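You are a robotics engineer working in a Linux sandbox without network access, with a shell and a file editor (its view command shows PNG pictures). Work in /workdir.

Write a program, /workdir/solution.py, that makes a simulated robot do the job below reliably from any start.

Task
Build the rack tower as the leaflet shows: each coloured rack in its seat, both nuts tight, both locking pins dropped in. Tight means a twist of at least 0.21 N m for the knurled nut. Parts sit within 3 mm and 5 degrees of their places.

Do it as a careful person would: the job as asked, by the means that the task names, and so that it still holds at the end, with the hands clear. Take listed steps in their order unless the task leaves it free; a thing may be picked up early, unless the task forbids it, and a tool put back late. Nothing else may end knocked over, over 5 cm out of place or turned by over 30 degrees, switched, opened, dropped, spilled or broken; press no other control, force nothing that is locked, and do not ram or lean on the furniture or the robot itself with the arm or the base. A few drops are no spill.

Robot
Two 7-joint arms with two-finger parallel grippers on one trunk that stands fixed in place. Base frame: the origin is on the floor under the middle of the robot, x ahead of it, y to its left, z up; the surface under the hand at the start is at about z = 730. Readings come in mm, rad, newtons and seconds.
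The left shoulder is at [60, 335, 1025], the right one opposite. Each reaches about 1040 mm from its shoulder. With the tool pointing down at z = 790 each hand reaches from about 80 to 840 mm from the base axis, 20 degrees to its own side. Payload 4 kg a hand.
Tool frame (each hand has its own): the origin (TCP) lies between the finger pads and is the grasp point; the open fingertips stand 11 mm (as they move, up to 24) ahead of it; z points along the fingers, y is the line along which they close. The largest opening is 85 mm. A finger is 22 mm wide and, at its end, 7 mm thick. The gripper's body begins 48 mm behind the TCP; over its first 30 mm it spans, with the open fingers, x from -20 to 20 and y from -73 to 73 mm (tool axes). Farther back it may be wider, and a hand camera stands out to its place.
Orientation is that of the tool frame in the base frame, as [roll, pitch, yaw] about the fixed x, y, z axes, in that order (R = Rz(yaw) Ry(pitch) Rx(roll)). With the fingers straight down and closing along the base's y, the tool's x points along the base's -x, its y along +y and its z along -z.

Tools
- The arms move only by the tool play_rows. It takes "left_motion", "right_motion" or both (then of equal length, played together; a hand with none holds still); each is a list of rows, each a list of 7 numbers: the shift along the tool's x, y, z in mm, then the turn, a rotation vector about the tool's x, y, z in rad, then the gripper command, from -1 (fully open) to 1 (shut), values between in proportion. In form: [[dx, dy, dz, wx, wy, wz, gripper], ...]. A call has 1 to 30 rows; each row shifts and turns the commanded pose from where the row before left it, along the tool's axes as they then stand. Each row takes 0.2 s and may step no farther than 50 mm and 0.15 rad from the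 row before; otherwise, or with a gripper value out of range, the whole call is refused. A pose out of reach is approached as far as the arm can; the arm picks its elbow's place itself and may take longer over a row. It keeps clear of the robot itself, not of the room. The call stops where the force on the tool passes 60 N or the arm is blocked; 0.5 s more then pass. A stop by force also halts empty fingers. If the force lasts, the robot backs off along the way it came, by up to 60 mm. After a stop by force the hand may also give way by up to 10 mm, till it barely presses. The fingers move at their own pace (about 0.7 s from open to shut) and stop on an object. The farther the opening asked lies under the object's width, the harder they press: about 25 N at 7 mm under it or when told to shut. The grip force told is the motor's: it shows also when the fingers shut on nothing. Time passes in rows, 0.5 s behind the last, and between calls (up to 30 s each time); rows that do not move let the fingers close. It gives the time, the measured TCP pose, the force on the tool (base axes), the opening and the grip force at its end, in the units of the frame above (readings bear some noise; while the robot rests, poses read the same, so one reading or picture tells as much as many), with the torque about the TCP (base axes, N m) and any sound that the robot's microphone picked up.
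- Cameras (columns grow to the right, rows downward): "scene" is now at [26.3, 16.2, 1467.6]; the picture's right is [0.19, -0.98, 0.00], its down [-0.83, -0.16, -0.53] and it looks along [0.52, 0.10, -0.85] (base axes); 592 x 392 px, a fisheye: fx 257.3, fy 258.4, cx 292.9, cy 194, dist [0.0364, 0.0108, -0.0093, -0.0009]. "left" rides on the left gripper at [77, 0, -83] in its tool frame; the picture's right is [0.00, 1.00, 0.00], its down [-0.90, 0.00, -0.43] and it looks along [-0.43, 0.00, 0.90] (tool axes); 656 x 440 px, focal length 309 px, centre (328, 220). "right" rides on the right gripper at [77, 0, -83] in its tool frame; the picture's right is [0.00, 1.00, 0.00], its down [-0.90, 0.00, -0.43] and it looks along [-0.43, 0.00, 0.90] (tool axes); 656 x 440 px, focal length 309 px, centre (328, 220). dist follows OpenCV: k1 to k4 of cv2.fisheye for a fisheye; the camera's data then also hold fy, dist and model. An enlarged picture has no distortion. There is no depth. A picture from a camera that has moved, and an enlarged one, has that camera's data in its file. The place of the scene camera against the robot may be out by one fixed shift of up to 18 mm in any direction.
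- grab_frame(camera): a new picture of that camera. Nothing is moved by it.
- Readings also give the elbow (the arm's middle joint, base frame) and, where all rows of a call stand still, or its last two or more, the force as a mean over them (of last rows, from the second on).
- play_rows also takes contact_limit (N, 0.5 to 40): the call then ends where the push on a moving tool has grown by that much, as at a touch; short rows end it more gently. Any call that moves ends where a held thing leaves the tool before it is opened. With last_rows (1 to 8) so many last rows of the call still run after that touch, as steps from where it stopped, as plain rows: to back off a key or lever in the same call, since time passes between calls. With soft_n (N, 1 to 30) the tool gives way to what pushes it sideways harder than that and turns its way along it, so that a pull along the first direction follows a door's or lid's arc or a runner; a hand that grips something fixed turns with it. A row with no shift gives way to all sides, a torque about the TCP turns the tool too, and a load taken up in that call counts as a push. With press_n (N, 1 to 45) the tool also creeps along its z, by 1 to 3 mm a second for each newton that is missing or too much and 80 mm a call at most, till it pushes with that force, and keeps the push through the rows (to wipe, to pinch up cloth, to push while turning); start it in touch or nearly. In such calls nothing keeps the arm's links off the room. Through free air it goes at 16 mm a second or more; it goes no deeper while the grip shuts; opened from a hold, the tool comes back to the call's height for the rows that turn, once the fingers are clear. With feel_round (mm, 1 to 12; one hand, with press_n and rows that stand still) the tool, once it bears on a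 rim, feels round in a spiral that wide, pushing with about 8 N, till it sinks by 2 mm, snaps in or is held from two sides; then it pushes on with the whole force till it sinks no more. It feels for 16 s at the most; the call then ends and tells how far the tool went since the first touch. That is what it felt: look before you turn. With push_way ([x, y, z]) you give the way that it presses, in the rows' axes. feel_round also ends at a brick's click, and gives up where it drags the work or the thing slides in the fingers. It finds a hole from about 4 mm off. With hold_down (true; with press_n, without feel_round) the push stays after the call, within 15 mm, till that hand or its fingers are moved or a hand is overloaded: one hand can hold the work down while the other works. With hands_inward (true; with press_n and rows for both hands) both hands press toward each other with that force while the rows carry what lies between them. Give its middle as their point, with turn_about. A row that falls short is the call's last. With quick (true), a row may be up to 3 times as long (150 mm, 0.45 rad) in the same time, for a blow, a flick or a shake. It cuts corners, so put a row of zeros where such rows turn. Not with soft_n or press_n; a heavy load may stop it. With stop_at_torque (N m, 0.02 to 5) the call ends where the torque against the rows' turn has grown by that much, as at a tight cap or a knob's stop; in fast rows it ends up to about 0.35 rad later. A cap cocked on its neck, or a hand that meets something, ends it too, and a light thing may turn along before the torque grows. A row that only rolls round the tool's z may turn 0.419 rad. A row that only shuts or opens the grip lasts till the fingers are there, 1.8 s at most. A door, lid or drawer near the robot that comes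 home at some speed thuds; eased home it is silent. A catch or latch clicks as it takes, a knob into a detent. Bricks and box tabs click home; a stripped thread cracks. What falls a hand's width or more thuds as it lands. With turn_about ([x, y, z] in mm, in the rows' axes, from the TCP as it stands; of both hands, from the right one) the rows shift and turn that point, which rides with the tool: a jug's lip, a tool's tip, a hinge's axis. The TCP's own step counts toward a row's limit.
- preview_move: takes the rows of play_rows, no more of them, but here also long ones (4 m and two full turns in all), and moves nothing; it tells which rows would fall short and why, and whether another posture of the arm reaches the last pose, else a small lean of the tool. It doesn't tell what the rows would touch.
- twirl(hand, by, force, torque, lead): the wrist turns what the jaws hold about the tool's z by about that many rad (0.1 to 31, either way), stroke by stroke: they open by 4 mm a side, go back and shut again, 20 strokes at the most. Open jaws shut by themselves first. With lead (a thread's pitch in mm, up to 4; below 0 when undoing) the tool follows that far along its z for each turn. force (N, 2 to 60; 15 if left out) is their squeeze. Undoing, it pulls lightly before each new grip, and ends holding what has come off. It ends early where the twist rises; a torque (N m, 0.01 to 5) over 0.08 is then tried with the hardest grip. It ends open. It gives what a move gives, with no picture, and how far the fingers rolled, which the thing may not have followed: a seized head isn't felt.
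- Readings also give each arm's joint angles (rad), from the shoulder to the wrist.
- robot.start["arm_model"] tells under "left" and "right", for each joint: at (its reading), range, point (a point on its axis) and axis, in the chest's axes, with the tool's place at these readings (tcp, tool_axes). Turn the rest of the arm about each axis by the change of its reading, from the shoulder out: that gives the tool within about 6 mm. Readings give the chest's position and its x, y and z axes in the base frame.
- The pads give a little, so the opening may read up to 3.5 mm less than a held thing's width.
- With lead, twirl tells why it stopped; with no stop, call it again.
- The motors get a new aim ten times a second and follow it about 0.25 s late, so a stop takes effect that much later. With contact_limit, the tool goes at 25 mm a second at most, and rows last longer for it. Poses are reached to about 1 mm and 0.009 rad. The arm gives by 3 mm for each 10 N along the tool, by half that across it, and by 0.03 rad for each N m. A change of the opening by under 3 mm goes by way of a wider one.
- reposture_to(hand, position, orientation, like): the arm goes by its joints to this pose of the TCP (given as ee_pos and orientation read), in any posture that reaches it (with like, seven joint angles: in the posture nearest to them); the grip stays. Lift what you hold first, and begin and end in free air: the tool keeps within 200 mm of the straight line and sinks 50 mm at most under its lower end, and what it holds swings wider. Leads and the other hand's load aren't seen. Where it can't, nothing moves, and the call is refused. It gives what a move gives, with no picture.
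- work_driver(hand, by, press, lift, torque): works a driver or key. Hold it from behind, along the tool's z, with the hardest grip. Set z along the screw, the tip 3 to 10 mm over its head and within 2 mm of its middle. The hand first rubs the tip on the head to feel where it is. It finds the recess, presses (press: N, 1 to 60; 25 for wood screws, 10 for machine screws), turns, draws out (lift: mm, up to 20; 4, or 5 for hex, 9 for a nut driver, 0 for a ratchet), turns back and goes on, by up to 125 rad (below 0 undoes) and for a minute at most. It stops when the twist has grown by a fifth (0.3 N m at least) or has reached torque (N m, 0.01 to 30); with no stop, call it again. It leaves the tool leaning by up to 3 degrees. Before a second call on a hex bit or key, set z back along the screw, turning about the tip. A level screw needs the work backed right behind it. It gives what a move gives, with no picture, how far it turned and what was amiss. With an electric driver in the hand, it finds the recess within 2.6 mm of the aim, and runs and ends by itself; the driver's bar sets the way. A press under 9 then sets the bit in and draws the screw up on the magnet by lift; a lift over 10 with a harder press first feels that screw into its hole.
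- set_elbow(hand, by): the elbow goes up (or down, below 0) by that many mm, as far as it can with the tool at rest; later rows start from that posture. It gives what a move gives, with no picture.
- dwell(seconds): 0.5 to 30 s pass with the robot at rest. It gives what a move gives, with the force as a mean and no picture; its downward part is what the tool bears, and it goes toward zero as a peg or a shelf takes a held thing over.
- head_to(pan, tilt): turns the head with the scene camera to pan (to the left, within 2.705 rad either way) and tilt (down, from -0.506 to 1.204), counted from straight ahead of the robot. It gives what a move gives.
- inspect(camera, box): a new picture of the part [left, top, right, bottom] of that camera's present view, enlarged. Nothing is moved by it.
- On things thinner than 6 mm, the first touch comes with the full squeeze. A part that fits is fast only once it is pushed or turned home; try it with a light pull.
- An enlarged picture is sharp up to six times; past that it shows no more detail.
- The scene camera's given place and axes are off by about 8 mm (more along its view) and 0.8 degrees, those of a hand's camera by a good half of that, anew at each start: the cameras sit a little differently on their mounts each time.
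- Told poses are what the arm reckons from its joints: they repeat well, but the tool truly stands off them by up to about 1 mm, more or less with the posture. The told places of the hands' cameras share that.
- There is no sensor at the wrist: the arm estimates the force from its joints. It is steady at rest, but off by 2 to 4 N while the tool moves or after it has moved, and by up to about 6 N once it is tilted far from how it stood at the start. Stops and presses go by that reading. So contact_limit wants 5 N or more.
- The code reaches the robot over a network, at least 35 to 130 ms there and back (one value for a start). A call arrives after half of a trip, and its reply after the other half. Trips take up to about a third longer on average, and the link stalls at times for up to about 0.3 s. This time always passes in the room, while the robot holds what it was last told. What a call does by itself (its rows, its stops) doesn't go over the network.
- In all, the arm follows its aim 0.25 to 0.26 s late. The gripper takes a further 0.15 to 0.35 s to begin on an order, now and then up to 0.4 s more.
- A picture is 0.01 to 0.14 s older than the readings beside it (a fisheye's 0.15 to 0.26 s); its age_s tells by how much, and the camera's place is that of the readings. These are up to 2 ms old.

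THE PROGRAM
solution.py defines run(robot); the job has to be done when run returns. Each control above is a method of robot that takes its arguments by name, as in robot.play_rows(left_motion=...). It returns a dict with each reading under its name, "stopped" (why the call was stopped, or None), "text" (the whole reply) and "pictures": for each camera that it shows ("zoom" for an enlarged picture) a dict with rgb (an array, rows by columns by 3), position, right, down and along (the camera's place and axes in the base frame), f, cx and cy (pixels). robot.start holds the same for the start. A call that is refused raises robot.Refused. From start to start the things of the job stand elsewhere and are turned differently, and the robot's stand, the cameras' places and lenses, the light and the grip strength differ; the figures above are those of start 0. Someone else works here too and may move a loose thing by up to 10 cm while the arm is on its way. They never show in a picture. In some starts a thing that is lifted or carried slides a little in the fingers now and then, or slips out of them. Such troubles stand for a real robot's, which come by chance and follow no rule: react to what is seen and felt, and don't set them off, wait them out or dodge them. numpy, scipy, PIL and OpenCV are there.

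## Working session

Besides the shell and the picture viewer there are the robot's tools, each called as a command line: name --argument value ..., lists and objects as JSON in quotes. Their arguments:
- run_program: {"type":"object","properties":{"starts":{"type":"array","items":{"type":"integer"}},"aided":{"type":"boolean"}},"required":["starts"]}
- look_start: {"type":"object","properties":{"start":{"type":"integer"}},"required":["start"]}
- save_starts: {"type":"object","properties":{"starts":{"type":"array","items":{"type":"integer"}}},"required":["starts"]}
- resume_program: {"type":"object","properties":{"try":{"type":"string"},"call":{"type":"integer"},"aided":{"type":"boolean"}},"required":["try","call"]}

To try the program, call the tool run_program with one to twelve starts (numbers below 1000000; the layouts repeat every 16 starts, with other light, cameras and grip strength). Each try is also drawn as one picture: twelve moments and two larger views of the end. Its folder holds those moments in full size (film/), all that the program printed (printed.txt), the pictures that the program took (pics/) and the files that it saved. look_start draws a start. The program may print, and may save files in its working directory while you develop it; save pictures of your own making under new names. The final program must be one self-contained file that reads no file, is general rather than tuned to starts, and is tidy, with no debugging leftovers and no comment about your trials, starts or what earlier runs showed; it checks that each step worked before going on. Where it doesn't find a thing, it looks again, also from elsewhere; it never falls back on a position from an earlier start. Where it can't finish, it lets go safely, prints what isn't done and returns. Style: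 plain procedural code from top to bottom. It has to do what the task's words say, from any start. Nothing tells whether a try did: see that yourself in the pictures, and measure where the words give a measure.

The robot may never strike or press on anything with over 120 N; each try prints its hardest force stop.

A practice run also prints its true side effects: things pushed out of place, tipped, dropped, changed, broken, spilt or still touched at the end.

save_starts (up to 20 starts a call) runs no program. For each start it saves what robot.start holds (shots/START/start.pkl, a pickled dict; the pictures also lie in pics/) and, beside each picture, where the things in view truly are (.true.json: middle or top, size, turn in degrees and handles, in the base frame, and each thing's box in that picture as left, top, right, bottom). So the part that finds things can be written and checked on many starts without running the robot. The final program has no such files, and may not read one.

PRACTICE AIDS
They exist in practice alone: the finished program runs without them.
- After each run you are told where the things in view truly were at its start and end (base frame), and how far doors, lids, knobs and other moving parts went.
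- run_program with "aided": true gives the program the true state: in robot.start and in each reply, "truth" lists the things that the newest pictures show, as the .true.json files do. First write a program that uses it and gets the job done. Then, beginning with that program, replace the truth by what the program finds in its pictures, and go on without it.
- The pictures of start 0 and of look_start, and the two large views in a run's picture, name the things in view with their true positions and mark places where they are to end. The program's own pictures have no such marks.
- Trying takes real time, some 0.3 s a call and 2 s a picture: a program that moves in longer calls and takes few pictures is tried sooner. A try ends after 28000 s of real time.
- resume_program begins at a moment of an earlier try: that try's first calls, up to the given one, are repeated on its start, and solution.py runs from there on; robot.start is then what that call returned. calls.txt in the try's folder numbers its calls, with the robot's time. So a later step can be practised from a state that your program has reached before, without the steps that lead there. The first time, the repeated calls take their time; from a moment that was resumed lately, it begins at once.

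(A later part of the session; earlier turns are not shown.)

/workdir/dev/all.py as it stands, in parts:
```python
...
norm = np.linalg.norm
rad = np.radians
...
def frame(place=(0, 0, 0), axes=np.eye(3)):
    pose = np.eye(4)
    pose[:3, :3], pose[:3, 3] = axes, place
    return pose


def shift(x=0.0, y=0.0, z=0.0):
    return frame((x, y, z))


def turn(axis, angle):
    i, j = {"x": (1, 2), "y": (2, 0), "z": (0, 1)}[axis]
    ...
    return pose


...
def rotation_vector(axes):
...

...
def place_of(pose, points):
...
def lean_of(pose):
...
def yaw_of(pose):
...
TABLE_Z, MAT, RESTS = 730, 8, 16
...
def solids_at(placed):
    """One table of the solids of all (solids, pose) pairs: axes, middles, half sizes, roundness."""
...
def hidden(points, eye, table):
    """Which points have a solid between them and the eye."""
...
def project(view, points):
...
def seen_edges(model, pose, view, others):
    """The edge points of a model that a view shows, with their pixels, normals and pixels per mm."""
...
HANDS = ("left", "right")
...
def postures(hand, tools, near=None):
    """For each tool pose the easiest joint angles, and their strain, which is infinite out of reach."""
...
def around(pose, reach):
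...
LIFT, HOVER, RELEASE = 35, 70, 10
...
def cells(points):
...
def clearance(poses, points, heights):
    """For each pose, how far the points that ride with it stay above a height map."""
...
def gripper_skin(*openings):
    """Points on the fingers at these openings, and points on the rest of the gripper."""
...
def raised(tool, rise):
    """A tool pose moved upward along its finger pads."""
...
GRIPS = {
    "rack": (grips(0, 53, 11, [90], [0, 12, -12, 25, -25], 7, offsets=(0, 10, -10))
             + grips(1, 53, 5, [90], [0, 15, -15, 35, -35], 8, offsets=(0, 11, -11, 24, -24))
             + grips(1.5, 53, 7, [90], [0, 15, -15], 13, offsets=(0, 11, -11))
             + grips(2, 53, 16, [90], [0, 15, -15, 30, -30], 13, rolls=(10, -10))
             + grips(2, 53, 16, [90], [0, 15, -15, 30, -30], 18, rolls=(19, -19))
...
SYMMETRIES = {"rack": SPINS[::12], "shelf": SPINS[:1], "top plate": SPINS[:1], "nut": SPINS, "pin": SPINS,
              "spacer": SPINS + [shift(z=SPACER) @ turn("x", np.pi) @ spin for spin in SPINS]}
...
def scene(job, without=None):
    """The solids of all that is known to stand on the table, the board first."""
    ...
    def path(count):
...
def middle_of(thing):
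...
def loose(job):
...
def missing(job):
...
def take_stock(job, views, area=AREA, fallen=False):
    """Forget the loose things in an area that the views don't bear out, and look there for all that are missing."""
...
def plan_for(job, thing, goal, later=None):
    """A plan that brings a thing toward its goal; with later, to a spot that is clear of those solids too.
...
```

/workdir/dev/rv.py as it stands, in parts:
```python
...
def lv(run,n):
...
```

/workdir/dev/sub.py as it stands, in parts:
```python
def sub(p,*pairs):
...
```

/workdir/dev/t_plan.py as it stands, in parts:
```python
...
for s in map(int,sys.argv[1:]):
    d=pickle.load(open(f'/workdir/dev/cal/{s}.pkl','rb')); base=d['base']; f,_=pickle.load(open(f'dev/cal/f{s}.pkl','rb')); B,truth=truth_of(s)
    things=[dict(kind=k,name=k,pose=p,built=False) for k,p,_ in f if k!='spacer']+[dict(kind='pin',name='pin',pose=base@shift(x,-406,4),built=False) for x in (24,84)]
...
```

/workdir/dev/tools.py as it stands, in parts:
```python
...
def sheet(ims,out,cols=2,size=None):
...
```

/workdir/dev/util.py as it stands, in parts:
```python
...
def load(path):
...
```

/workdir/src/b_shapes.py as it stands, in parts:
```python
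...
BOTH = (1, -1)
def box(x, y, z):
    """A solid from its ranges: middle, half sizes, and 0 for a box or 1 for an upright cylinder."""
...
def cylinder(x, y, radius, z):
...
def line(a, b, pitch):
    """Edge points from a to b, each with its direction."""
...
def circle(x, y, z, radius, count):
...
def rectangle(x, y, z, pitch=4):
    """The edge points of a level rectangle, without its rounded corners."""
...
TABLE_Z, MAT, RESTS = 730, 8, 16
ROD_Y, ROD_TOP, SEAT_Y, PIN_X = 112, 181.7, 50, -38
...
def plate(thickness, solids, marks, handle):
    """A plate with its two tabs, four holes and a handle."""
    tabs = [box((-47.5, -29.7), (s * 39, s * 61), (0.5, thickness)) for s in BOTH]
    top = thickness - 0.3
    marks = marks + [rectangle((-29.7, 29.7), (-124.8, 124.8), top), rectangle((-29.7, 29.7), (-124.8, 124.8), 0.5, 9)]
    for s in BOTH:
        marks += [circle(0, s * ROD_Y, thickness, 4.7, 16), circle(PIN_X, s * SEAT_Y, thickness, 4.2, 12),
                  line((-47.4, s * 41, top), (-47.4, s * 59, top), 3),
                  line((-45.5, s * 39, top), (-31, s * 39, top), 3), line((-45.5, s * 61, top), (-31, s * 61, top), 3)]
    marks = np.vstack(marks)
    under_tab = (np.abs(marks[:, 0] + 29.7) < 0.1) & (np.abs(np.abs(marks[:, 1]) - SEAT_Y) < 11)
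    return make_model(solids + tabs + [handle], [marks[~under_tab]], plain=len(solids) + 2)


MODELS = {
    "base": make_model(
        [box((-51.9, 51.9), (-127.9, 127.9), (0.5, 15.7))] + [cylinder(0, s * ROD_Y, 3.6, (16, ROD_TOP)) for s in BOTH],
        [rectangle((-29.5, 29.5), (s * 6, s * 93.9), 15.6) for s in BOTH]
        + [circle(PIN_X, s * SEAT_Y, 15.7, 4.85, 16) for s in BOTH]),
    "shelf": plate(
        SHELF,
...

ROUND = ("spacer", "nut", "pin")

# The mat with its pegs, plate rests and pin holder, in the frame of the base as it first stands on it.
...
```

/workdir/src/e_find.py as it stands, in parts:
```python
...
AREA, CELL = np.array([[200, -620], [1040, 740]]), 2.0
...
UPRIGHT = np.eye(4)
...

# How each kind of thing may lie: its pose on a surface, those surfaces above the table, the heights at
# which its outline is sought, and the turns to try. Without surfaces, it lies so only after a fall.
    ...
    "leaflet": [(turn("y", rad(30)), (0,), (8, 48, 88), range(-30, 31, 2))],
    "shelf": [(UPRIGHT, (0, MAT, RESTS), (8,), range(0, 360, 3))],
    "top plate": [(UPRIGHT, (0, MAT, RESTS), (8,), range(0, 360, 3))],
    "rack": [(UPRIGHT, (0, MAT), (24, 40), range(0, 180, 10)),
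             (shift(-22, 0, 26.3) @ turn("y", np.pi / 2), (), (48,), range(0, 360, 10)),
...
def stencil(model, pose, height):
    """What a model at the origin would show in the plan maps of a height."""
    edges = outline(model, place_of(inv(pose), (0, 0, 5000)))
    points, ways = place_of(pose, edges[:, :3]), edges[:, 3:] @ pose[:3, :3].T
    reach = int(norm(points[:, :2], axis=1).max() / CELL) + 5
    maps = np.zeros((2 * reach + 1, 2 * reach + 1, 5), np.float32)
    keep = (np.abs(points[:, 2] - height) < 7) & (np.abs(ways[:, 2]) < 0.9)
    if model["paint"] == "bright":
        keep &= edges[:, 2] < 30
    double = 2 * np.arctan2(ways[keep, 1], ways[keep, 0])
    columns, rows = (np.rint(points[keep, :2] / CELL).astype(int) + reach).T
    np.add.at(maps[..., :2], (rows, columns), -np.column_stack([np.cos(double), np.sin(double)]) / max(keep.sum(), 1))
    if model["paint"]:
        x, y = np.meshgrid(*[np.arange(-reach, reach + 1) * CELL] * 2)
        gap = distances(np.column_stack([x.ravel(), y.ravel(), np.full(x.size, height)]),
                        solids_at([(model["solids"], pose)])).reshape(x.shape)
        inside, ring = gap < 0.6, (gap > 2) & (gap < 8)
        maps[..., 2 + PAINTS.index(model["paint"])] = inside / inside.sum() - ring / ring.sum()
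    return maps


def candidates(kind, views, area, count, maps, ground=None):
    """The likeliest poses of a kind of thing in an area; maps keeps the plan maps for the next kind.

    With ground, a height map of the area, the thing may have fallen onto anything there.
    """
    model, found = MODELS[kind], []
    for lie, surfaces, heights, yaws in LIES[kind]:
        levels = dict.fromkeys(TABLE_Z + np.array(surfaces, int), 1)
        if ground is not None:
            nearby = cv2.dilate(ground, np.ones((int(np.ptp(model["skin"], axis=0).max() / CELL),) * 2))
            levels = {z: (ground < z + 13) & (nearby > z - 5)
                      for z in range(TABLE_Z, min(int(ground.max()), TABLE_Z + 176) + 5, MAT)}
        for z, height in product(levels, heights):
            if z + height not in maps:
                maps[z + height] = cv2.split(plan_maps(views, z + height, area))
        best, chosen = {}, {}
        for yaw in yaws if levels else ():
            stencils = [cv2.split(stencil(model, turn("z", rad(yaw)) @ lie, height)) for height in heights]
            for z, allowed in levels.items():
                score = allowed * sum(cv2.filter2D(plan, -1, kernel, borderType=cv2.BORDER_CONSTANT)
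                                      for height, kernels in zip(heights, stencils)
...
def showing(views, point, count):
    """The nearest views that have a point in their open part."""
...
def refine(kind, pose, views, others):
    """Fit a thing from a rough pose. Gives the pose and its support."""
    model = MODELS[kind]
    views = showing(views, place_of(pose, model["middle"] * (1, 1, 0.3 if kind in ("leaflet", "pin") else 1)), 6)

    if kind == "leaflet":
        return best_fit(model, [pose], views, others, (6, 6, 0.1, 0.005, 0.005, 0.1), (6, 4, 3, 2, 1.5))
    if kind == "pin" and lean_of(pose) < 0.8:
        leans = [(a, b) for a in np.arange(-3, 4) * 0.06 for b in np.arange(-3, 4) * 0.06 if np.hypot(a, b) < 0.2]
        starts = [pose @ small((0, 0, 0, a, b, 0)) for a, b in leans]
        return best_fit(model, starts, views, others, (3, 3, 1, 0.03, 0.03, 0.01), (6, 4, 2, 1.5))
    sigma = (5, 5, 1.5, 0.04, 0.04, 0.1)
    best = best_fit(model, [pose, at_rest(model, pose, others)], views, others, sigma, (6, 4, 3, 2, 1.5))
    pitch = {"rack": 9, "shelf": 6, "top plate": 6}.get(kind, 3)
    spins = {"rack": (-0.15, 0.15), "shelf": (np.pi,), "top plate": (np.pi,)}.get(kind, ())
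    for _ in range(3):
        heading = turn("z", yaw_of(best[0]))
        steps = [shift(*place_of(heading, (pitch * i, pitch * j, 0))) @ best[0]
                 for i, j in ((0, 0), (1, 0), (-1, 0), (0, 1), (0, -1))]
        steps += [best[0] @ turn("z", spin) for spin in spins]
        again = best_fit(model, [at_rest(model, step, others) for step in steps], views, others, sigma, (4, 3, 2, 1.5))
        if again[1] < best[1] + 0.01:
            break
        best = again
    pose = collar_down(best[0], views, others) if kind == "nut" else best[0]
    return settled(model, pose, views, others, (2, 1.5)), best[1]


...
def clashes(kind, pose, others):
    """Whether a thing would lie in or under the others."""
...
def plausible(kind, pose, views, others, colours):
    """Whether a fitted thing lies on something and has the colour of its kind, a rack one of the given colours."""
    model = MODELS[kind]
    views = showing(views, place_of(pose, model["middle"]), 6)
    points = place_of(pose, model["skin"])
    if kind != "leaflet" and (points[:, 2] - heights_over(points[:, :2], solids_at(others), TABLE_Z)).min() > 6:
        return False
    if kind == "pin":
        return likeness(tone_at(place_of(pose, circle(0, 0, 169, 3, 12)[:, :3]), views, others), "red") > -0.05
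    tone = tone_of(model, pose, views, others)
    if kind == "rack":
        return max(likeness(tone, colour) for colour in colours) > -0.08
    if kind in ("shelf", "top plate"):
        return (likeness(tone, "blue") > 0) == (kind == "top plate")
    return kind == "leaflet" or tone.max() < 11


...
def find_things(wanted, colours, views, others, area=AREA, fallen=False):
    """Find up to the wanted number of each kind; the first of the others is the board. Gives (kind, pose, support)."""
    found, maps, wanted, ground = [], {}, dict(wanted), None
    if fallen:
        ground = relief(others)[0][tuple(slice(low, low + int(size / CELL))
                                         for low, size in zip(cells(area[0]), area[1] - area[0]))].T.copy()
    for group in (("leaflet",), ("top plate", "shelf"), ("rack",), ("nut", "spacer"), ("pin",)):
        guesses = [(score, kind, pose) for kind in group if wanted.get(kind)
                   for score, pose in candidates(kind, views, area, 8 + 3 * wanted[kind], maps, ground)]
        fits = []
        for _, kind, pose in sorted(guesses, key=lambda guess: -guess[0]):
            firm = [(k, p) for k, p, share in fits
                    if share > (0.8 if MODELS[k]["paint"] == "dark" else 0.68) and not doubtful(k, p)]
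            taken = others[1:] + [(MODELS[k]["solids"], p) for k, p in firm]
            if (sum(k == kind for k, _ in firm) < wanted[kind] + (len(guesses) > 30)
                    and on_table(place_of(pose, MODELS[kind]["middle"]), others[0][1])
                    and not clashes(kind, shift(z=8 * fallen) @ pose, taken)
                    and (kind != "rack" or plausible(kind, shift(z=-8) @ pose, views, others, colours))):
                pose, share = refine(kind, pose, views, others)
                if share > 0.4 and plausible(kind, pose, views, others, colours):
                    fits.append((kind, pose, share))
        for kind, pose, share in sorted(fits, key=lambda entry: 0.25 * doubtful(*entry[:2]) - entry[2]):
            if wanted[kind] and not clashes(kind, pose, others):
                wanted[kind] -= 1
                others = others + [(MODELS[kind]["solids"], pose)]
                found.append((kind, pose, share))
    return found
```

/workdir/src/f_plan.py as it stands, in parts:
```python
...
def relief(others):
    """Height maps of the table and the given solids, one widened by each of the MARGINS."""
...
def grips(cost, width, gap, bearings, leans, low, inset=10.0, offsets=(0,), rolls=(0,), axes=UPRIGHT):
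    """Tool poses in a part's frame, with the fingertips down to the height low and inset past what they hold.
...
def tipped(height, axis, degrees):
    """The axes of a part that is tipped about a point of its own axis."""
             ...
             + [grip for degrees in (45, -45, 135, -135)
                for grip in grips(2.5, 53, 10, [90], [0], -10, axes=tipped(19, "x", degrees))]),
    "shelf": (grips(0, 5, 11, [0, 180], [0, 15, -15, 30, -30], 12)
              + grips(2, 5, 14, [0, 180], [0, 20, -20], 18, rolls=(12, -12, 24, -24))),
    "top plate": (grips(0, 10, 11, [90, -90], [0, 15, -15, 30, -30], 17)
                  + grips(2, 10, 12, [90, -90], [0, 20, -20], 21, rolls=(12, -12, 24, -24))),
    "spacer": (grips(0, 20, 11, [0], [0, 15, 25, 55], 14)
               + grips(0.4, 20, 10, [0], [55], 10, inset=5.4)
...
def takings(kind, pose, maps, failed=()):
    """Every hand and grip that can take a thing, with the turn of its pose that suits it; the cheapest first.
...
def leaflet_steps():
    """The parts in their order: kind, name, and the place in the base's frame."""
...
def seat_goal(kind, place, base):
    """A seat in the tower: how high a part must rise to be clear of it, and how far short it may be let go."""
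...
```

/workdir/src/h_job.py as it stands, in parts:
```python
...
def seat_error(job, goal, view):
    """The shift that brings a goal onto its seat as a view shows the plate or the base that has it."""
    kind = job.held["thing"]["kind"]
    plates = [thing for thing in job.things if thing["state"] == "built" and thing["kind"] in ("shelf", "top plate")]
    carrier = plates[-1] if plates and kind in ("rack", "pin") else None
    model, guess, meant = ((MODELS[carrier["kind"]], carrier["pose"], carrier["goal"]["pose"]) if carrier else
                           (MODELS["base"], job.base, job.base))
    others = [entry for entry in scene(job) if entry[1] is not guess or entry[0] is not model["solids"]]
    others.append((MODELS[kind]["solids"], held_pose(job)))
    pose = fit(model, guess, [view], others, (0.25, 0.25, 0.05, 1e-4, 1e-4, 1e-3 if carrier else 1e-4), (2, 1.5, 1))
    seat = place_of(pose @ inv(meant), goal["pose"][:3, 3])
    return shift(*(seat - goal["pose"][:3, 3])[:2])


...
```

View /workdir/view/a.png

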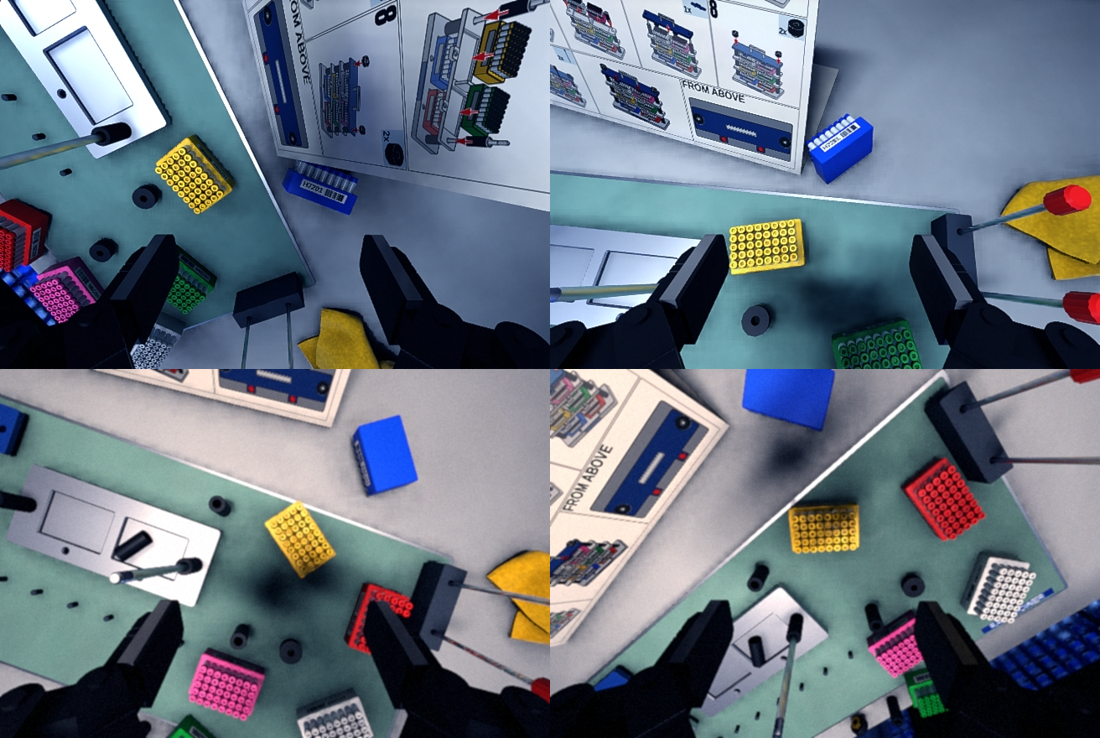

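```bash
cd /workdir; cp -r src /tmp/src_ctx7; cat dev/sub.py; cat > /tmp/e1.py <<'E'
import sys; sys.path.insert(0,'/workdir/dev')
from sub import sub
sub('/workdir/src/b_shapes.py',
('''        [box((-51.9, 51.9), (-127.9, 127.9), (0.5, 15.7))] + [cylinder(0, s * ROD_Y, 3.6, (16, ROD_TOP)) for s in BOTH],
        [rectangle((-29.5, 29.5), (s * 6, s * 93.9), 15.6) for s in BOTH]
        + [circle(PIN_X, s * SEAT_Y, 15.7, 4.85, 16) for s in BOTH]),
''','''        [box((-51.9, 51.9), y, (0.5, z)) for y, z in (((-127.9, 127.9), 10), ((-6, 6), 15.7), ((93.9, 127.9), 15.7),
                                                    ((-127.9, -93.9), 15.7))]
        + [box((s * 29.5, s * 51.9), (-127.9, 127.9), (0.5, 15.7)) for s in BOTH]
        + [cylinder(0, s * ROD_Y, 3.6, (16, ROD_TOP)) for s in BOTH],
        [rectangle((-29.5, 29.5), (s * 6, s * 93.9), 15.6) for s in BOTH]
        + [circle(PIN_X, s * SEAT_Y, 15.7, 4.85, 16) for s in BOTH]
        + [rectangle((-51.9, 51.9), (-127.9, 127.9), z, pitch) for z, pitch in ((15.7, 4), (0.5, 8))], plain=6),
'''))
sub('/workdir/src/f_plan.py',
('''                for grip in grips(2.5, 53, 10, [90], [0], -10, axes=tipped(19, "x", degrees))]),
''','''                for grip in grips(2.5, 53, 10, [90], [0], -10, axes=tipped(19, "x", degrees))]
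             + [grip for width, bearing, low, axis, degrees in ((53, 90, 5, "x", 180), (44, 90, 5, "y", 90),
                                                                (44, 0, 20, "x", 90), (53, 90, 20, "x", 90))
                for grip in grips(3, width, 9, [bearing], [0, 20, -20, 35, -35], low, rolls=(0, 14, -14),
                                  axes=tipped(22, axis, degrees))]),
'''))
E
python3 /tmp/e1.py; cat > dev/t_tp.py <<'E'
from rv import *
# t_tp.py run:lastview:count:x,y:name  : take_stock on recorded views, then the chain of plans
for c in sys.argv[1:]:
    run,n,k,p,name=c.split(':'); V=[lv(run,i) for i in range(int(n)-int(k)+1,int(n)+1)]; job=V[-1][1]; views=[v for v,_ in V]
    before=list(job.things); t0=time.time()
    take_stock(job,views,around(frame(np.r_[eval(p),0]),190),True)
    new=[t for t in job.things if all(t is not b for b in before)]
    print(c,missing(job),f'{time.time()-t0:.0f}s',[f"{t['name']}{middle_of(t).round()}/{np.degrees(lean_of(t['pose'])):.0f}/{t['support']:.2f}" for t in new])
    kind,_,place=[s for s in leaflet_steps() if s[1]==name][0]; goal=seat_goal(kind,place,job.base)
    for th in new:
        if th['name']!=name: continue
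        for k in range(5):
            t=time.time(); maps=relief(scene(job,th)); o=takings(kind,th['pose'],maps); t1=time.time()-t
            print(' ',name,middle_of(th).round(),np.degrees(lean_of(th['pose'])).round(),f'takings {t1:.1f}s',[(x['hand'],round(x['cost'],1),x['grip']['cost']) for x in o[:4]])
            p=plan_for(job,th,goal)
            if not p: print('   no plan',time.time()-t); break
            print('   ->',p['hand'],round(p['cost'],1),np.degrees(rotation_vector(p['grip']['pose']@turn('x',np.pi))).round(),p['goal']['seat'],p['goal']['pose'][:3,3].round(),np.degrees(lean_of(p['goal']['pose'])).round(),f'{time.time()-t:.1f}s')
            if p['goal']['seat']: break
            th['pose']=p['goal']['pose']
E
dev/par.sh dev/t_tp.py "017_start101:68:4:666,-122:blue rack" "017_start108:45:4:703,-267:blue rack" 017_start101:28:4:626,66:spacer 017_start103:31:4:654,7:spacer 2>&1 | tail -40; cat dev/par.sh
```

```text
def sub(p,*pairs):
    p='/workdir/'+p; s=open(p).read()
    for a,b in pairs:
        if isinstance(a,tuple): i=s.index(a[0]); a=s[i:s.index(a[1],i)] if a[1] else s[i:]
        assert s.count(a)==1,(p,a[:60],s.count(a)); s=s.replace(a,b)
    open(p,'w').write(s)
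017_start101:68:4:666,-122:blue rack {} 9s ['blue rack[ 826. -209.  751.]/180/0.72']
  blue rack [ 826. -209.  751.] 180.0 takings 0.1s []
   no plan 0.31406068801879883
017_start108:45:4:703,-267:blue rack {} 9s ['blue rack[ 759. -285.  757.]/103/0.70']
  blue rack [ 759. -285.  757.] 103.0 takings 0.1s []
   no plan 0.2657148838043213
017_start101:28:4:626,66:spacer {'spacer': 1} 4s []
017_start103:31:4:654,7:spacer {'spacer': 1} 4s []
#!/bin/bash
# par.sh script args... : splits args in two halves
cd /workdir; s=$1; shift; a=("$@"); n=$(( (${#a[@]}+1)/2 ))
export OMP_NUM_THREADS=1 OPENBLAS_NUM_THREADS=1
python3 $s "${a[@]:0:$n}" > /tmp/a.txt 2>&1 &
python3 $s "${a[@]:$n}" > /tmp/b.txt 2>&1; wait; cat /tmp/a.txt /tmp/b.txtTraceback (most recent call last):
  File "/tmp/e1.py", line 3, in <module>
    sub('/workdir/src/b_shapes.py',
    ~~~^^^^^^^^^^^^^^^^^^^^^^^^^^^^
    ('''        [box((-51.9, 51.9), (-127.9, 127.9), (0.5, 15.7))] + [cylinder(0, s * ROD_Y, 3.6, (16, ROD_TOP)) for s in BOTH],
    ^^^^^^^^^^^^^^^^^^^^^^^^^^^^^^^^^^^^^^^^^^^^^^^^^^^^^^^^^^^^^^^^^^^^^^^^^^^^^^^^^^^^^^^^^^^^^^^^^^^^^^^^^^^^^^^^^^^^^^^^^^^^
    ...<8 lines>...
            + [rectangle((-51.9, 51.9), (-127.9, 127.9), z, pitch) for z, pitch in ((15.7, 4), (0.5, 8))], plain=6),
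            ^^^^^^^^^^^^^^^^^^^^^^^^^^^^^^^^^^^^^^^^^^^^^^^^^^^^^^^^^^^^^^^^^^^^^^^^^^^^^^^^^^^^^^^^^^^^^^^^^^^^^^^^
    '''))
    ^^^^^
  File "/workdir/dev/sub.py", line 2, in sub
    p='/workdir/'+p; s=open(p).read()
                       ~~~~^^^
FileNotFoundError: [Errno 2] No such file or directory: '/workdir//workdir/src/b_shapes.py'
```

```bash
cd /workdir; sed -i "s#'/workdir/src#'src#" /tmp/e1.py; python3 /tmp/e1.py; dev/par.sh dev/t_tp.py "017_start101:68:4:666,-122:blue rack" "017_start108:45:4:703,-267:blue rack" 017_start101:28:4:626,66:spacer 017_start103:31:4:654,7:spacer 2>&1 | tail -40
```

```text
017_start101:68:4:666,-122:blue rack {} 9s ['blue rack[ 826. -209.  751.]/180/0.72']
  blue rack [ 826. -209.  751.] 180.0 takings 0.2s [('right', np.float64(3.1), np.float64(3.0)), ('right', np.float64(3.1), np.float64(3.0)), ('right', np.float64(3.5), np.float64(3.0)), ('right', np.float64(3.9), np.float64(3.7330382858376185))]
   -> right 6.9 [ 116. -116.   21.] False [435.  83. 779.] 90.0 4.0s
  blue rack [435. 105. 779.] 90.0 takings 0.3s [('left', np.float64(1.3), np.float64(0.0)), ('left', np.float64(1.5), np.float64(0.2)), ('left', np.float64(1.6), np.float64(0.2)), ('left', np.float64(2.0), np.float64(1.0))]
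   -> left 1.6 [-20.  20.  88.] True [620. 130. 748.] 0.0 0.7s
017_start108:45:4:703,-267:blue rack {} 9s ['blue rack[ 759. -285.  757.]/103/0.70']
  blue rack [ 759. -285.  757.] 103.0 takings 0.1s []
   no plan 0.3725099563598633
017_start101:28:4:626,66:spacer {} 4s ['spacer[617.  48. 758.]/90/0.92']
  spacer [617.  48. 758.] 90.0 takings 0.3s [('right', np.float64(2.0), np.float64(2.0)), ('left', np.float64(2.0), np.float64(2.0)), ('left', np.float64(2.0), np.float64(2.0)), ('right', np.float64(2.0), np.float64(2.0))]
   -> right 3.0 [ -0. -55.  -0.] True [620. 192. 754.] 0.0 0.7s
017_start103:31:4:654,7:spacer {} 3s ['spacer[625.   8. 758.]/90/0.80']
  spacer [625.   8. 758.] 90.0 takings 0.2s [('right', np.float64(2.1), np.float64(2.0)), ('left', np.float64(2.1), np.float64(2.0)), ('right', np.float64(2.3), np.float64(2.0)), ('left', np.float64(2.5), np.float64(2.0))]
   -> left 5.2 [ -0. -68.  -0.] True [620. 192. 754.] 0.0 13.2s
```

```bash
cd /workdir; cat > dev/t_why.py <<'E'
from rv import *
run,n,k,p,name=sys.argv[1].split(':'); V=[lv(run,i) for i in range(int(n)-int(k)+1,int(n)+1)]; job=V[-1][1]; views=[v for v,_ in V]
take_stock(job,views,around(frame(np.r_[eval(p),0]),190),True)
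th=[t for t in loose(job) if t['name']==name][-1]; print(th['pose'].round(2)); print([t['pose'].round(2) for t in job.things if t['kind']=='leaflet'])
maps=relief(scene(job,th)); kind=th['kind']
for g in GRIPS[kind]:
  for S in SYMMETRIES[kind]:
    tool=th['pose']@S@g['pose']; lean=np.degrees(np.arccos(-tool[2,2]))
    if lean>75 or abs(tool[2,1])>.65: continue
    f,b=gripper_skin(g['opening'],g['width']); ab=raised(tool,LIFT)
    print(f"c{g['cost']:.1f} w{g['width']} lean {lean:.0f}",tool[:3,2].round(1),[np.round([postures(h,[t])[1][0] for t in (tool,ab)],1).tolist() for h in HANDS[1:]],[round(float(clearance([t],q,m)[0])) for t in (tool,ab) for q,m in ((f,maps[0]),(b,maps[1]))])
E
python3 dev/t_why.py "017_start108:45:4:703,-267:blue rack"
```

```text
[[  -0.16   -0.69    0.7   744.05]
 [  -0.16    0.72    0.68 -300.01]
 [  -0.97   -0.01   -0.23  761.59]
 [   0.      0.      0.      1.  ]]
[array([[  0.85,   0.2 ,   0.5 , 761.2 ],
       [ -0.17,   0.98,  -0.09, -31.33],
       [ -0.5 ,  -0.01,   0.86, 730.5 ],
       [  0.  ,   0.  ,   0.  ,   1.  ]])]
c2.0 w72 lean 58 [-0.6 -0.6 -0.5] [[inf, inf]] [-204, -279, -169, -244]
c2.0 w72 lean 58 [-0.6 -0.6 -0.5] [[inf, inf]] [-204, -230, -169, -195]
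c3.0 w44 lean 13 [-0.2 -0.2 -1. ] [[inf, inf]] [-112, -67, -86, -47]
c3.7 w44 lean 1 [ 0.  0. -1.] [[0.1, 0.2]] [-90, 33, -55, 68]
c3.7 w44 lean 27 [-0.3 -0.3 -0.9] [[inf, inf]] [-132, -105, -117, -97]
c3.0 w44 lean 24 [ 0.1 -0.4 -0.9] [[0.0, 0.3]] [-94, -21, -81, 3]
c3.7 w44 lean 20 [ 0.3 -0.2 -0.9] [[0.0, 0.0]] [-86, 24, -51, 59]
c3.7 w44 lean 34 [-0.1 -0.5 -0.8] [[inf, inf]] [-117, -80, -103, -78]
c3.0 w44 lean 23 [-0.4  0.1 -0.9] [[inf, inf]] [-137, -61, -111, -51]
c3.7 w44 lean 19 [-0.2  0.3 -0.9] [[inf, inf]] [-112, 95, -77, 130]
c3.7 w44 lean 33 [-0.5 -0.1 -0.8] [[inf, inf]] [-158, -134, -139, -116]
c3.0 w44 lean 37 [ 0.3 -0.5 -0.8] [[0.1, 0.1]] [-97, -4, -77, 20]
c3.7 w44 lean 34 [ 0.4 -0.4 -0.8] [[0.1, 0.1]] [-86, 26, -51, 60]
c3.7 w44 lean 44 [ 0.1 -0.7 -0.7] [[1.0, inf]] [-108, -48, -102, -34]
c3.0 w44 lean 37 [-0.5  0.3 -0.8] [[inf, inf]] [-163, -1, -139, 9]
c3.7 w44 lean 34 [-0.3  0.4 -0.8] [[inf, inf]] [-110, 68, -75, 103]
c3.7 w44 lean 44 [-0.7  0.1 -0.7] [[inf, inf]] [-184, -149, -160, -129]
c3.0 w44 lean 70 [-0.7  0.6 -0.3] [[inf, inf]] [7, -38, 41, -4]
c3.7 w44 lean 67 [-0.5  0.8 -0.4] [[inf, inf]] [10, -32, 45, 3]
c3.7 w44 lean 74 [-0.9  0.4 -0.3] [[inf, inf]] [4, -46, -198, -13]
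c3.0 w44 lean 71 [ 0.6 -0.7 -0.3] [[0.3, 0.3]] [-70, -109, -44, -4]
c3.7 w44 lean 68 [ 0.8 -0.5 -0.4] [[0.3, 0.3]] [-58, -123, -25, -88]
c3.7 w44 lean 75 [ 0.4 -0.9 -0.3] [[0.2, 0.2]] [-83, -15, -64, 21]
c3.0 w44 lean 56 [-0.7  0.5 -0.6] [[inf, inf]] [7, -4, 41, 30]
c3.7 w44 lean 53 [-0.5  0.6 -0.6] [[inf, inf]] [10, 2, 45, 37]
c3.7 w44 lean 60 [-0.8  0.3 -0.5] [[inf, inf]] [2, -14, -205, 19]
c3.0 w44 lean 56 [ 0.5 -0.7 -0.6] [[0.2, 0.2]] [-70, -13, -42, 33]
c3.7 w44 lean 54 [ 0.6 -0.5 -0.6] [[0.4, 0.3]] [-56, -58, -22, -24]
c3.7 w44 lean 61 [ 0.3 -0.8 -0.5] [[0.2, 0.2]] [-80, 11, -65, 38]
```

```bash
cd /workdir; cat > /tmp/e2.py <<'E'
import sys; sys.path.insert(0,'/workdir/dev')
from sub import sub
sub('src/f_plan.py',
(('''             + [grip for width, bearing, low, axis, degrees in''','''    "shelf": (grips'''),
'''             + [grip for lean in (0, 20, -20, 35, -35)
                for width, axes in ((53, tipped(22, "x", 180)), (44, tipped(22, "y", 90)))
                for grip in grips(3, width, 8, [90], [lean], 5, offsets=(-0.7 * lean,), rolls=(0, 14, -14), axes=axes)]
             + grips(3, 44, 8, [0], [0, 25, -25], 20, rolls=(0, 14, -14), axes=tipped(22, "x", 90))),
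'''))
E
python3 /tmp/e2.py; dev/par.sh dev/t_tp.py "017_start101:68:4:666,-122:blue rack" "017_start108:45:4:703,-267:blue rack" 2>&1 | tail -40;  python3 dev/t_why.py "017_start108:45:4:703,-267:blue rack" | grep -v "inf, inf" | tail -12
```

```text
017_start101:68:4:666,-122:blue rack {} 8s ['blue rack[ 826. -209.  751.]/180/0.72']
  blue rack [ 826. -209.  751.] 180.0 takings 0.2s [('right', np.float64(3.3), np.float64(3.2800000000000002)), ('right', np.float64(4.2), np.float64(4.013038285837618)), ('right', np.float64(4.3), np.float64(4.013038285837618)), ('right', np.float64(4.8), np.float64(4.013038285837618))]
   -> right 8.3 [ 124. -119.   36.] False [435.  83. 779.] 90.0 4.3s
  blue rack [435. 105. 779.] 90.0 takings 0.2s [('left', np.float64(1.3), np.float64(0.0)), ('left', np.float64(1.5), np.float64(0.2)), ('left', np.float64(1.6), np.float64(0.2)), ('left', np.float64(2.0), np.float64(1.0))]
   -> left 1.6 [-20.  20.  88.] True [620. 130. 748.] 0.0 0.5s
017_start108:45:4:703,-267:blue rack {} 9s ['blue rack[ 759. -285.  757.]/103/0.70']
  blue rack [ 759. -285.  757.] 103.0 takings 0.2s []
   no plan 0.39604663848876953
       [ -0.17,   0.98,  -0.09, -31.33],
       [ -0.5 ,  -0.01,   0.86, 730.5 ],
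       [  0.  ,   0.  ,   0.  ,   1.  ]])]
c3.7 w44 lean 1 [ 0.  0. -1.] [[0.1, 0.2]] [-88, 33, -53, 68]
c3.3 w44 lean 24 [ 0.1 -0.4 -0.9] [[0.0, 0.1]] [-87, -5, -63, 8]
c4.0 w44 lean 20 [ 0.3 -0.2 -0.9] [[0.0, 0.0]] [-73, 27, -38, 66]
c3.5 w44 lean 37 [ 0.3 -0.5 -0.8] [[0.1, 0.1]] [-72, 22, -46, 48]
c4.2 w44 lean 34 [ 0.4 -0.4 -0.8] [[0.1, 0.1]] [-59, 49, -24, 84]
c4.2 w44 lean 44 [ 0.1 -0.7 -0.7] [[0.7, inf]] [-81, -16, -67, -1]
c3.0 w44 lean 66 [ 0.6 -0.7 -0.4] [[0.3, 0.3]] [-70, -32, -43, 7]
c3.7 w44 lean 63 [ 0.7 -0.5 -0.4] [[0.3, 0.3]] [-55, -106, -24, -71]
c3.7 w44 lean 70 [ 0.4 -0.9 -0.3] [[0.2, 0.2]] [-80, -6, -62, 30]
```

```bash
cd /workdir; for f in runs/*/log.txt; do awk -v r=$(dirname $f | cut -d/ -f2) '/ take /{t=$3" "$4} /DROPPED/{d=1} /PUT BACK, still held: True/{print r, (d?"inj":"NAT"), t; d=0; w=3} w>0 && /STOCK|seat check/{ if (t ~ /shelf|top/) print "     ", substr($0,1,150); w--}' $f; done | grep -A3 "shelf\|top" | grep "shelf\|top\|seat check" | sed -E 's/ +/ /g' | cut -c1-150 | head -70; for f in runs/*/log.txt; do awk '/ take /{t=$3; if ($4=="rack") t="rack"} /DROPPED/{d=1} /PUT BACK, still held: True/{if(!d) print t; d=0}' $f; done | sort | uniq -c
```

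```text
014_start1 inj top plate
 919 STOCK v109 4 views 27s {'top plate': 1}
 970 STOCK v113 4 views 17s {} top plate[608. 232. 764.]/3/0.81 true[-0. -0. 0.] tilt 3
 1016 v116 seat check False [ 0.6 -0.1 -0.1 -0.1 0.2 0.1] sup 0.87 true[-0. 1. 0.] tilt 0
014_start5 inj top plate
 811 STOCK v97 4 views 27s {'top plate': 1}
 863 STOCK v101 4 views 25s {'top plate': 1}
 943 STOCK v113 12 views 15s {'top plate': 1}
015_start27 NAT top plate
 667 STOCK v77 4 views 12s {} top plate[738. 366. 761.]/16/0.82 
 721 v82 seat check False [ 0.2 0. -0. -0.1 0.2 0.2] sup 0.67 
 527 v59 seat check False [-0. -0.2 -0. -0. 0. 0.3] sup 0.75 
015_start30 NAT shelf [594.
 322 STOCK v42 4 views 16s {} shelf[586. 470. 763.]/0/0.71 
 376 v45 seat check False [ 0.5 -0.5 -0.1 0. 0. -0.2] sup 0.68 
015_start30 NAT shelf [439.
 1878 STOCK v187 4 views 13s {} shelf[504. 470. 759.]/2/0.75 
015_start30 NAT shelf [501.
 2111 STOCK v213 4 views 24s {} shelf[603. 183. 909.]/8/0.42 
 2111 v213 seat check True [ 0.5 0.1 -0. -0. -0. 0.5] sup 0.28 
 2155 STOCK v218 4 views 24s {'shelf': 1}
 664 v76 seat check False [ 0.7 -0.4 -0. 0.1 0.2 -0.3] sup 0.76 
017_start105 inj shelf [540.
 455 STOCK v62 4 views 48s {'shelf': 1} pink rack[526. 129. 758.]/31/0.35 true[ 1. -3. 2.] tilt 0
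 507 STOCK v66 4 views 49s {} pink rack[525. 127. 759.]/162/0.76 true[ 2. -1. 1.] tilt 0 shelf[601. 266. 781.]/12/0.42 true[ 7. -4. -19.] tilt 165
 569 STOCK v71 4 views 37s {'shelf': 1}
      2 nut
      1 pin
      8 rack
      3 shelf
      4 spacer
      1 top
```

```bash
cd /workdir; cat > /tmp/f.py <<'E'
import pickle,glob,os
for d in sorted(glob.glob('runs/*')):
    hit={}
    for f in sorted(glob.glob(d+'/v*.pkl')):
        for t in pickle.load(open(f,'rb')).get('truth',[]):
            if ('shelf' in t['name'] or 'top plate' in t['name']) and t.get('tilt',0)>25: hit.setdefault((t['name'],tuple(round(c/10)*10 for c in t['centre']),t['tilt']),[]).append(int(f[-7:-4]))
    for k,v in hit.items(): print(d,k,v[0],v[-1],len(v))
E
python3 /tmp/f.py
```

```text
runs/014_start5 ('tower top plate', (750, 140, 750), 135) 91 137 47
runs/017_start105 ('tower shelf', (610, 260, 760), 165) 56 72 17
runs/017_start105 ('tower shelf', (590, 260, 770), 129) 73 85 13
runs/017_start105 ('tower shelf', (590, 260, 770), 128) 86 160 75
```

```bash
cd /workdir; cat > /tmp/e3.py <<'E'
import sys; sys.path.insert(0,'/workdir/dev')
from sub import sub
sub('src/b_shapes.py',
('''        marks += [circle(0, s * ROD_Y, thickness, 4.7, 16), circle(PIN_X, s * SEAT_Y, thickness, 4.2, 12),
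                  line((-47.4''','''        for z in (0.5, thickness):
            marks += [circle(0, s * ROD_Y, z, 4.7, 16), circle(PIN_X, s * SEAT_Y, z, 4.2, 12)]
        marks += [line((-47.4'''),
('''ROUND = ("spacer", "nut", "pin")
''','''ROUND, PLATES = ("spacer", "nut", "pin"), ("top plate", "shelf")
'''))
sub('src/e_find.py',
('''# How each kind of thing may lie:''','''
def tumbled(kind, *tilts):
    """How a plate may lie after a fall, tilted by so many degrees about x and y."""
    for about_x, about_y in tilts:
        pose = turn("x", rad(about_x)) @ turn("y", rad(about_y))
        low, high = np.percentile(place_of(pose, MODELS[kind]["edges"][:, :3])[:, 2], (0, 100))
        yield shift(z=-low) @ pose, (), tuple(range(8, int(high - low) + 4, 16)), range(0, 360, 4)


# How each kind of thing may lie:'''),
('''    "shelf": [(UPRIGHT, (0, MAT, RESTS), (8,), range(0, 360, 3))],
    "top plate": [(UPRIGHT, (0, MAT, RESTS), (8,), range(0, 360, 3))],
''','''    "shelf": [(UPRIGHT, (0, MAT, RESTS), (8,), range(0, 360, 3)),
              *tumbled("shelf", (12, 180), (-12, 180), (0, 110), (0, -135))],
    "top plate": [(UPRIGHT, (0, MAT, RESTS), (8,), range(0, 360, 3)), *tumbled("top plate", (0, 128), (0, -143))],
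'''),
('''    if model["paint"] == "bright":
        keep &= edges[:, 2] < 30
''','''    keep &= ~hidden(points, np.array([0, 0, 5000]), solids_at([(model["solids"], pose)]))
    if model["paint"] == "bright":
        keep &= edges[:, 2] < 30
'''),
('''    if kind in ("shelf", "top plate"):
''','''    if kind in PLATES:
'''),
('''(("leaflet",), ("top plate", "shelf"), ("rack",)''','''(("leaflet",), PLATES, ("rack",)'''))
sub('src/h_job.py',('''thing["kind"] in ("shelf", "top plate")]''','''thing["kind"] in PLATES]'''))
E
python3 /tmp/e3.py; cat > dev/t_cand.py <<'E'
from rv import *
# t_cand.py run:lastview:count:x,y:kind : candidates and their fits
for c in sys.argv[1:]:
    run,n,k,p,kind=c.split(':'); V=[lv(run,i) for i in range(int(n)-int(k)+1,int(n)+1)]; job=V[-1][1]; views=[v for v,_ in V]
    T=[t for v in views for t in v['truth'] if kind in t['name'] and t['tilt']>25][-1]; print(c,T['centre'],T['tilt'],missing(job))
    area=around(frame(np.r_[eval(p),0]),190); others=scene(job); t0=time.time()
    ground=relief(others)[0][tuple(slice(low, low + int(size / CELL)) for low, size in zip(cells(area[0]), area[1] - area[0]))].T.copy()
    C=candidates(kind,views,area,11,{},ground); print(f'{time.time()-t0:.0f}s')
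    k=0
    for i,(s,pose) in enumerate(C):
        m=place_of(pose,MODELS[kind]['middle'])
        if norm(m-T['centre'])<40 and k<7 or i<2:
            k+=1; t0=time.time(); r,sh=refine(kind,pose,views,others)
            print(i,f'{s:.2f}',m.round(),np.degrees(lean_of(pose)).round(),'->',place_of(r,MODELS[kind]['middle']).round(),np.degrees(lean_of(r)).round(),f'{sh:.2f}',clashes(kind,shift(z=8)@pose,others[1:]),plausible(kind,r,views,others,[]),clashes(kind,r,others),f'{time.time()-t0:.0f}s')
E
grep -n "STOCK" runs/014_start5/log.txt | cut -c1-60 | sed -n 1,30p | tail -12; dev/par.sh dev/t_cand.py "014_start5:97:4:750,140:top plate" 017_start105:62:4:667,182:shelf 017_start105:131:12:600,260:shelf 017_start105:71:4:600,260:shelf
```

```text
144:633 STOCK v74 4 views 3s {} spacer[611.   8. 873.]/0/0.8
201:811 STOCK v97 4 views 27s {'top plate': 1}
202:863 STOCK v101 4 views 25s {'top plate': 1}
203:943 STOCK v113 12 views 15s {'top plate': 1}
204:943 STOCK v113 12 views 24s {'top plate': 1}
205:943 STOCK v113 12 views 71s {'top plate': 1}
207:1026 STOCK v125 12 views 15s {'top plate': 1}
208:1026 STOCK v125 12 views 25s {'top plate': 1}
209:1026 STOCK v125 12 views 69s {'top plate': 1}
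210:1106 STOCK v137 12 views 19s {'top plate': 1}
211:1106 STOCK v137 12 views 22s {'top plate': 1}
212:1106 STOCK v137 12 views 74s {'top plate': 1}
Still running in the background as job /tmp/bash_jobs.1000/f49339639fd7 (pid 15620).
```

```bash
sleep 30; cat /tmp/a.txt /tmp/b.txt; ps aux | grep t_cand | head -3
```

```text
014_start5:97:4:750,140:top plate [754.0, 142.0, 749.0] 135 {'top plate': 1}
131s
0 0.28 [740. 146. 769.] 128.0 -> [740. 146. 759.] 126.0 0.57 False True False 1s
1 0.26 [692.  95. 743.] 143.0 -> [698.  83. 768.] 165.0 0.17 True False False 2s
10 0.23 [784. 119. 743.] 143.0 -> [781. 116. 747.] 151.0 0.13 True False True 1s
14 0.21 [736. 156. 769.] 128.0 -> [730. 160. 765.] 163.0 0.31 False False False 2s
18 0.20 [748. 172. 769.] 128.0 -> [748. 179. 761.] 125.0 0.44 False True False 1s
19 0.20 [781. 149. 750.] 0.0 -> [783. 149. 755.] 6.0 0.28 False False False 1s
017_start105:62:4:667,182:shelf [608.0, 262.0, 762.0] 165 {'shelf': 1}
300s
0 0.39 [776. 128. 884.] 110.0 -> [777. 132. 883.] 107.0 0.25 False False False 1s
1 0.37 [815. 165. 812.] 110.0 -> [821. 166. 809.] 110.0 0.23 False False False 1s
6 0.34 [604. 260. 755.] 168.0 -> [608. 262. 761.] 165.0 0.79 False True False 2s
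11 0.30 [587. 257. 755.] 168.0 -> [591. 259. 758.] 165.0 0.62 False True False 2s
25 0.22 [645. 263. 771.] 168.0 -> [646. 265. 770.] 170.0 0.28 False True False 2s
29 0.21 [604. 267. 780.] 0.0 -> [603. 264. 780.] 7.0 0.27 False True False 4s
45 0.14 [597. 267. 783.] 135.0 -> [602. 263. 767.] 170.0 0.45 False True False 2s
017_start105:131:12:600,260:shelf [588.0, 259.0, 773.0] 128 {'shelf': 1}
289s
0 0.37 [566. 248. 924.] 110.0 -> [562. 248. 925.] 116.0 0.73 False False False 1s
1 0.36 [566. 236. 924.] 110.0 -> [562. 236. 925.] 116.0 0.73 False False False 1s
3 0.34 [603. 230. 764.] 110.0 -> [604. 227. 765.] 113.0 0.30 False True False 2s
37 0.19 [558. 255. 763.] 168.0 -> [569. 263. 766.] 162.0 0.25 False True False 2s
44 0.16 [572. 256. 759.] 135.0 -> [578. 257. 760.] 128.0 0.76 False True False 1s
017_start105:71:4:600,260:shelf [608.0, 262.0, 762.0] 165 {'shelf': 1}
294s
0 0.46 [603. 264. 763.] 168.0 -> [608. 262. 762.] 165.0 0.74 False True False 2s
1 0.45 [490. 324. 764.] 110.0 -> [483. 325. 768.] 114.0 0.49 False True False 1s
5 0.38 [586. 261. 763.] 168.0 -> [589. 260. 754.] 168.0 0.52 False True False 2s
15 0.29 [646. 259. 771.] 168.0 -> [664. 260. 772.] 169.0 0.39 False True False 3s
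16 0.29 [644. 269. 771.] 168.0 -> [645. 269. 770.] 170.0 0.37 False True False 2s
18 0.28 [605. 261. 780.] 0.0 -> [602. 265. 787.] 15.0 0.49 False True False 4s
47 0.17 [598. 262. 767.] 135.0 -> [599. 263. 767.] 139.0 0.25 False True False 2s
agent    15655  0.0  0.0   4320  2652 ?        S    04:46   0:00 grep t_cand
```

```bash
cd /workdir; cat > /tmp/e4.py <<'E'
import sys; sys.path.insert(0,'/workdir/dev')
from sub import sub
sub('src/e_find.py',
('''            levels = {z: (ground < z + 13) & (nearby > z - 5)
                      for z in range(TABLE_Z, min(int(ground.max()), TABLE_Z + 176) + 5, MAT)}
''','''            highest = min(int(ground.max()), TABLE_Z + (RESTS if kind in PLATES and not surfaces else 176))
            levels = {z: (ground < z + 13) & (nearby > z - 5) for z in range(TABLE_Z, highest + 5, MAT)}
'''),
('''    pitch = {"rack": 9, "shelf": 6, "top plate": 6}.get(kind, 3)
    spins = {"rack": (-0.15, 0.15), "shelf": (np.pi,), "top plate": (np.pi,)}.get(kind, ())
    for _ in range(3):
        heading = turn("z", yaw_of(best[0]))
        steps = [shift(*place_of(heading, (pitch * i, pitch * j, 0))) @ best[0]
                 for i, j in ((0, 0), (1, 0), (-1, 0), (0, 1), (0, -1))]
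''','''    pitch, spins = (6, (np.pi,)) if kind in PLATES else (9, (-0.15, 0.15)) if kind == "rack" else (3, ())
    offsets = [(0, 0), (1, 0), (-1, 0), (0, 1), (0, -1)] + [(0, 2.5), (0, -2.5)] * (kind in PLATES)
    for _ in range(3):
        heading = turn("z", np.arctan2(-best[0][0, 1], best[0][1, 1]))
        steps = [shift(*place_of(heading, (pitch * i, pitch * j, 0))) @ best[0] for i, j in offsets]
'''))
E
python3 /tmp/e4.py; cat > dev/t_ov.py <<'E'
from rv import *
# t_ov.py run:lastview:count:x,y:kind : take_stock, overlay of the newly found thing
ims=[]
for c in sys.argv[1:]:
    run,n,k,p,kind=c.split(':'); V=[lv(run,i) for i in range(int(n)-int(k)+1,int(n)+1)]; job=V[-1][1]; views=[v for v,_ in V]
    T=[t for v in views for t in v['truth'] if kind in t['name'] and t['tilt']>25][-1]; before=list(job.things); t0=time.time()
    take_stock(job,views,around(frame(np.r_[eval(p),0]),190),True); new=[t for t in job.things if all(t is not b for b in before)]
    print(c,T['centre'],T['tilt'],f'{time.time()-t0:.0f}s',[f"{t['name']}{middle_of(t).round()}/{np.degrees(lean_of(t['pose'])):.0f}/{t['support']:.2f}" for t in new])
    pickle.dump(job,open(f'/tmp/job_{run}_{n}.pkl','wb'))
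    for v in showing(views,np.array(T['centre']),4):
        im=cv2.resize((255*(v['rgb']/255)**.8).astype('u1'),None,fx=2,fy=2)
        for t in new:
            if t['kind']==kind:
                for u in seen_edges(MODELS[kind],t['pose'],v,scene(job,t))[1]: cv2.circle(im,tuple((2*u+.5).astype(int)),2,(255,0,0),-1)
        u,w=(2*project(v,np.array([T['centre']]))[0]+400).astype(int); im=np.pad(im,((400,400),(400,400),(0,0)))
        ims.append(cv2.resize(im[w-300:w+300,u-300:u+300],(280,280),interpolation=cv2.INTER_AREA))
sheet(ims,f'view/o{len(sys.argv[1])%2}_{sys.argv[1].split(":")[1]}.png',4)
E
timeout 560 dev/par.sh dev/t_ov.py "014_start5:97:4:750,140:top plate" 017_start105:62:4:667,182:shelf 017_start105:131:12:600,260:shelf 017_start105:71:4:600,260:shelf; python3 -c "
from PIL import Image; import glob
f=sorted(glob.glob('/workdir/view/o?_*.png')); I=[Image.open(x) for x in f]; W=Image.new('RGB',(I[0].width,sum(i.height for i in I))); y=0
for i in I: W.paste(i,(0,y)); y+=i.height
W.save('/workdir/view/a.png'); print(f)"
```

```text
014_start5:97:4:750,140:top plate [754.0, 142.0, 749.0] 135 89s ['top plate[740. 146. 759.]/126/0.57']
017_start105:62:4:667,182:shelf [608.0, 262.0, 762.0] 165 150s ['pink rack[526. 129. 758.]/31/0.35', 'shelf[608. 262. 761.]/165/0.79']
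017_start105:131:12:600,260:shelf [588.0, 259.0, 773.0] 128 180s ['shelf[578. 257. 760.]/128/0.76']
017_start105:71:4:600,260:shelf [608.0, 262.0, 762.0] 165 76s ['shelf[608. 262. 762.]/165/0.74']
['/workdir/view/o1_131.png', '/workdir/view/o1_97.png']
```

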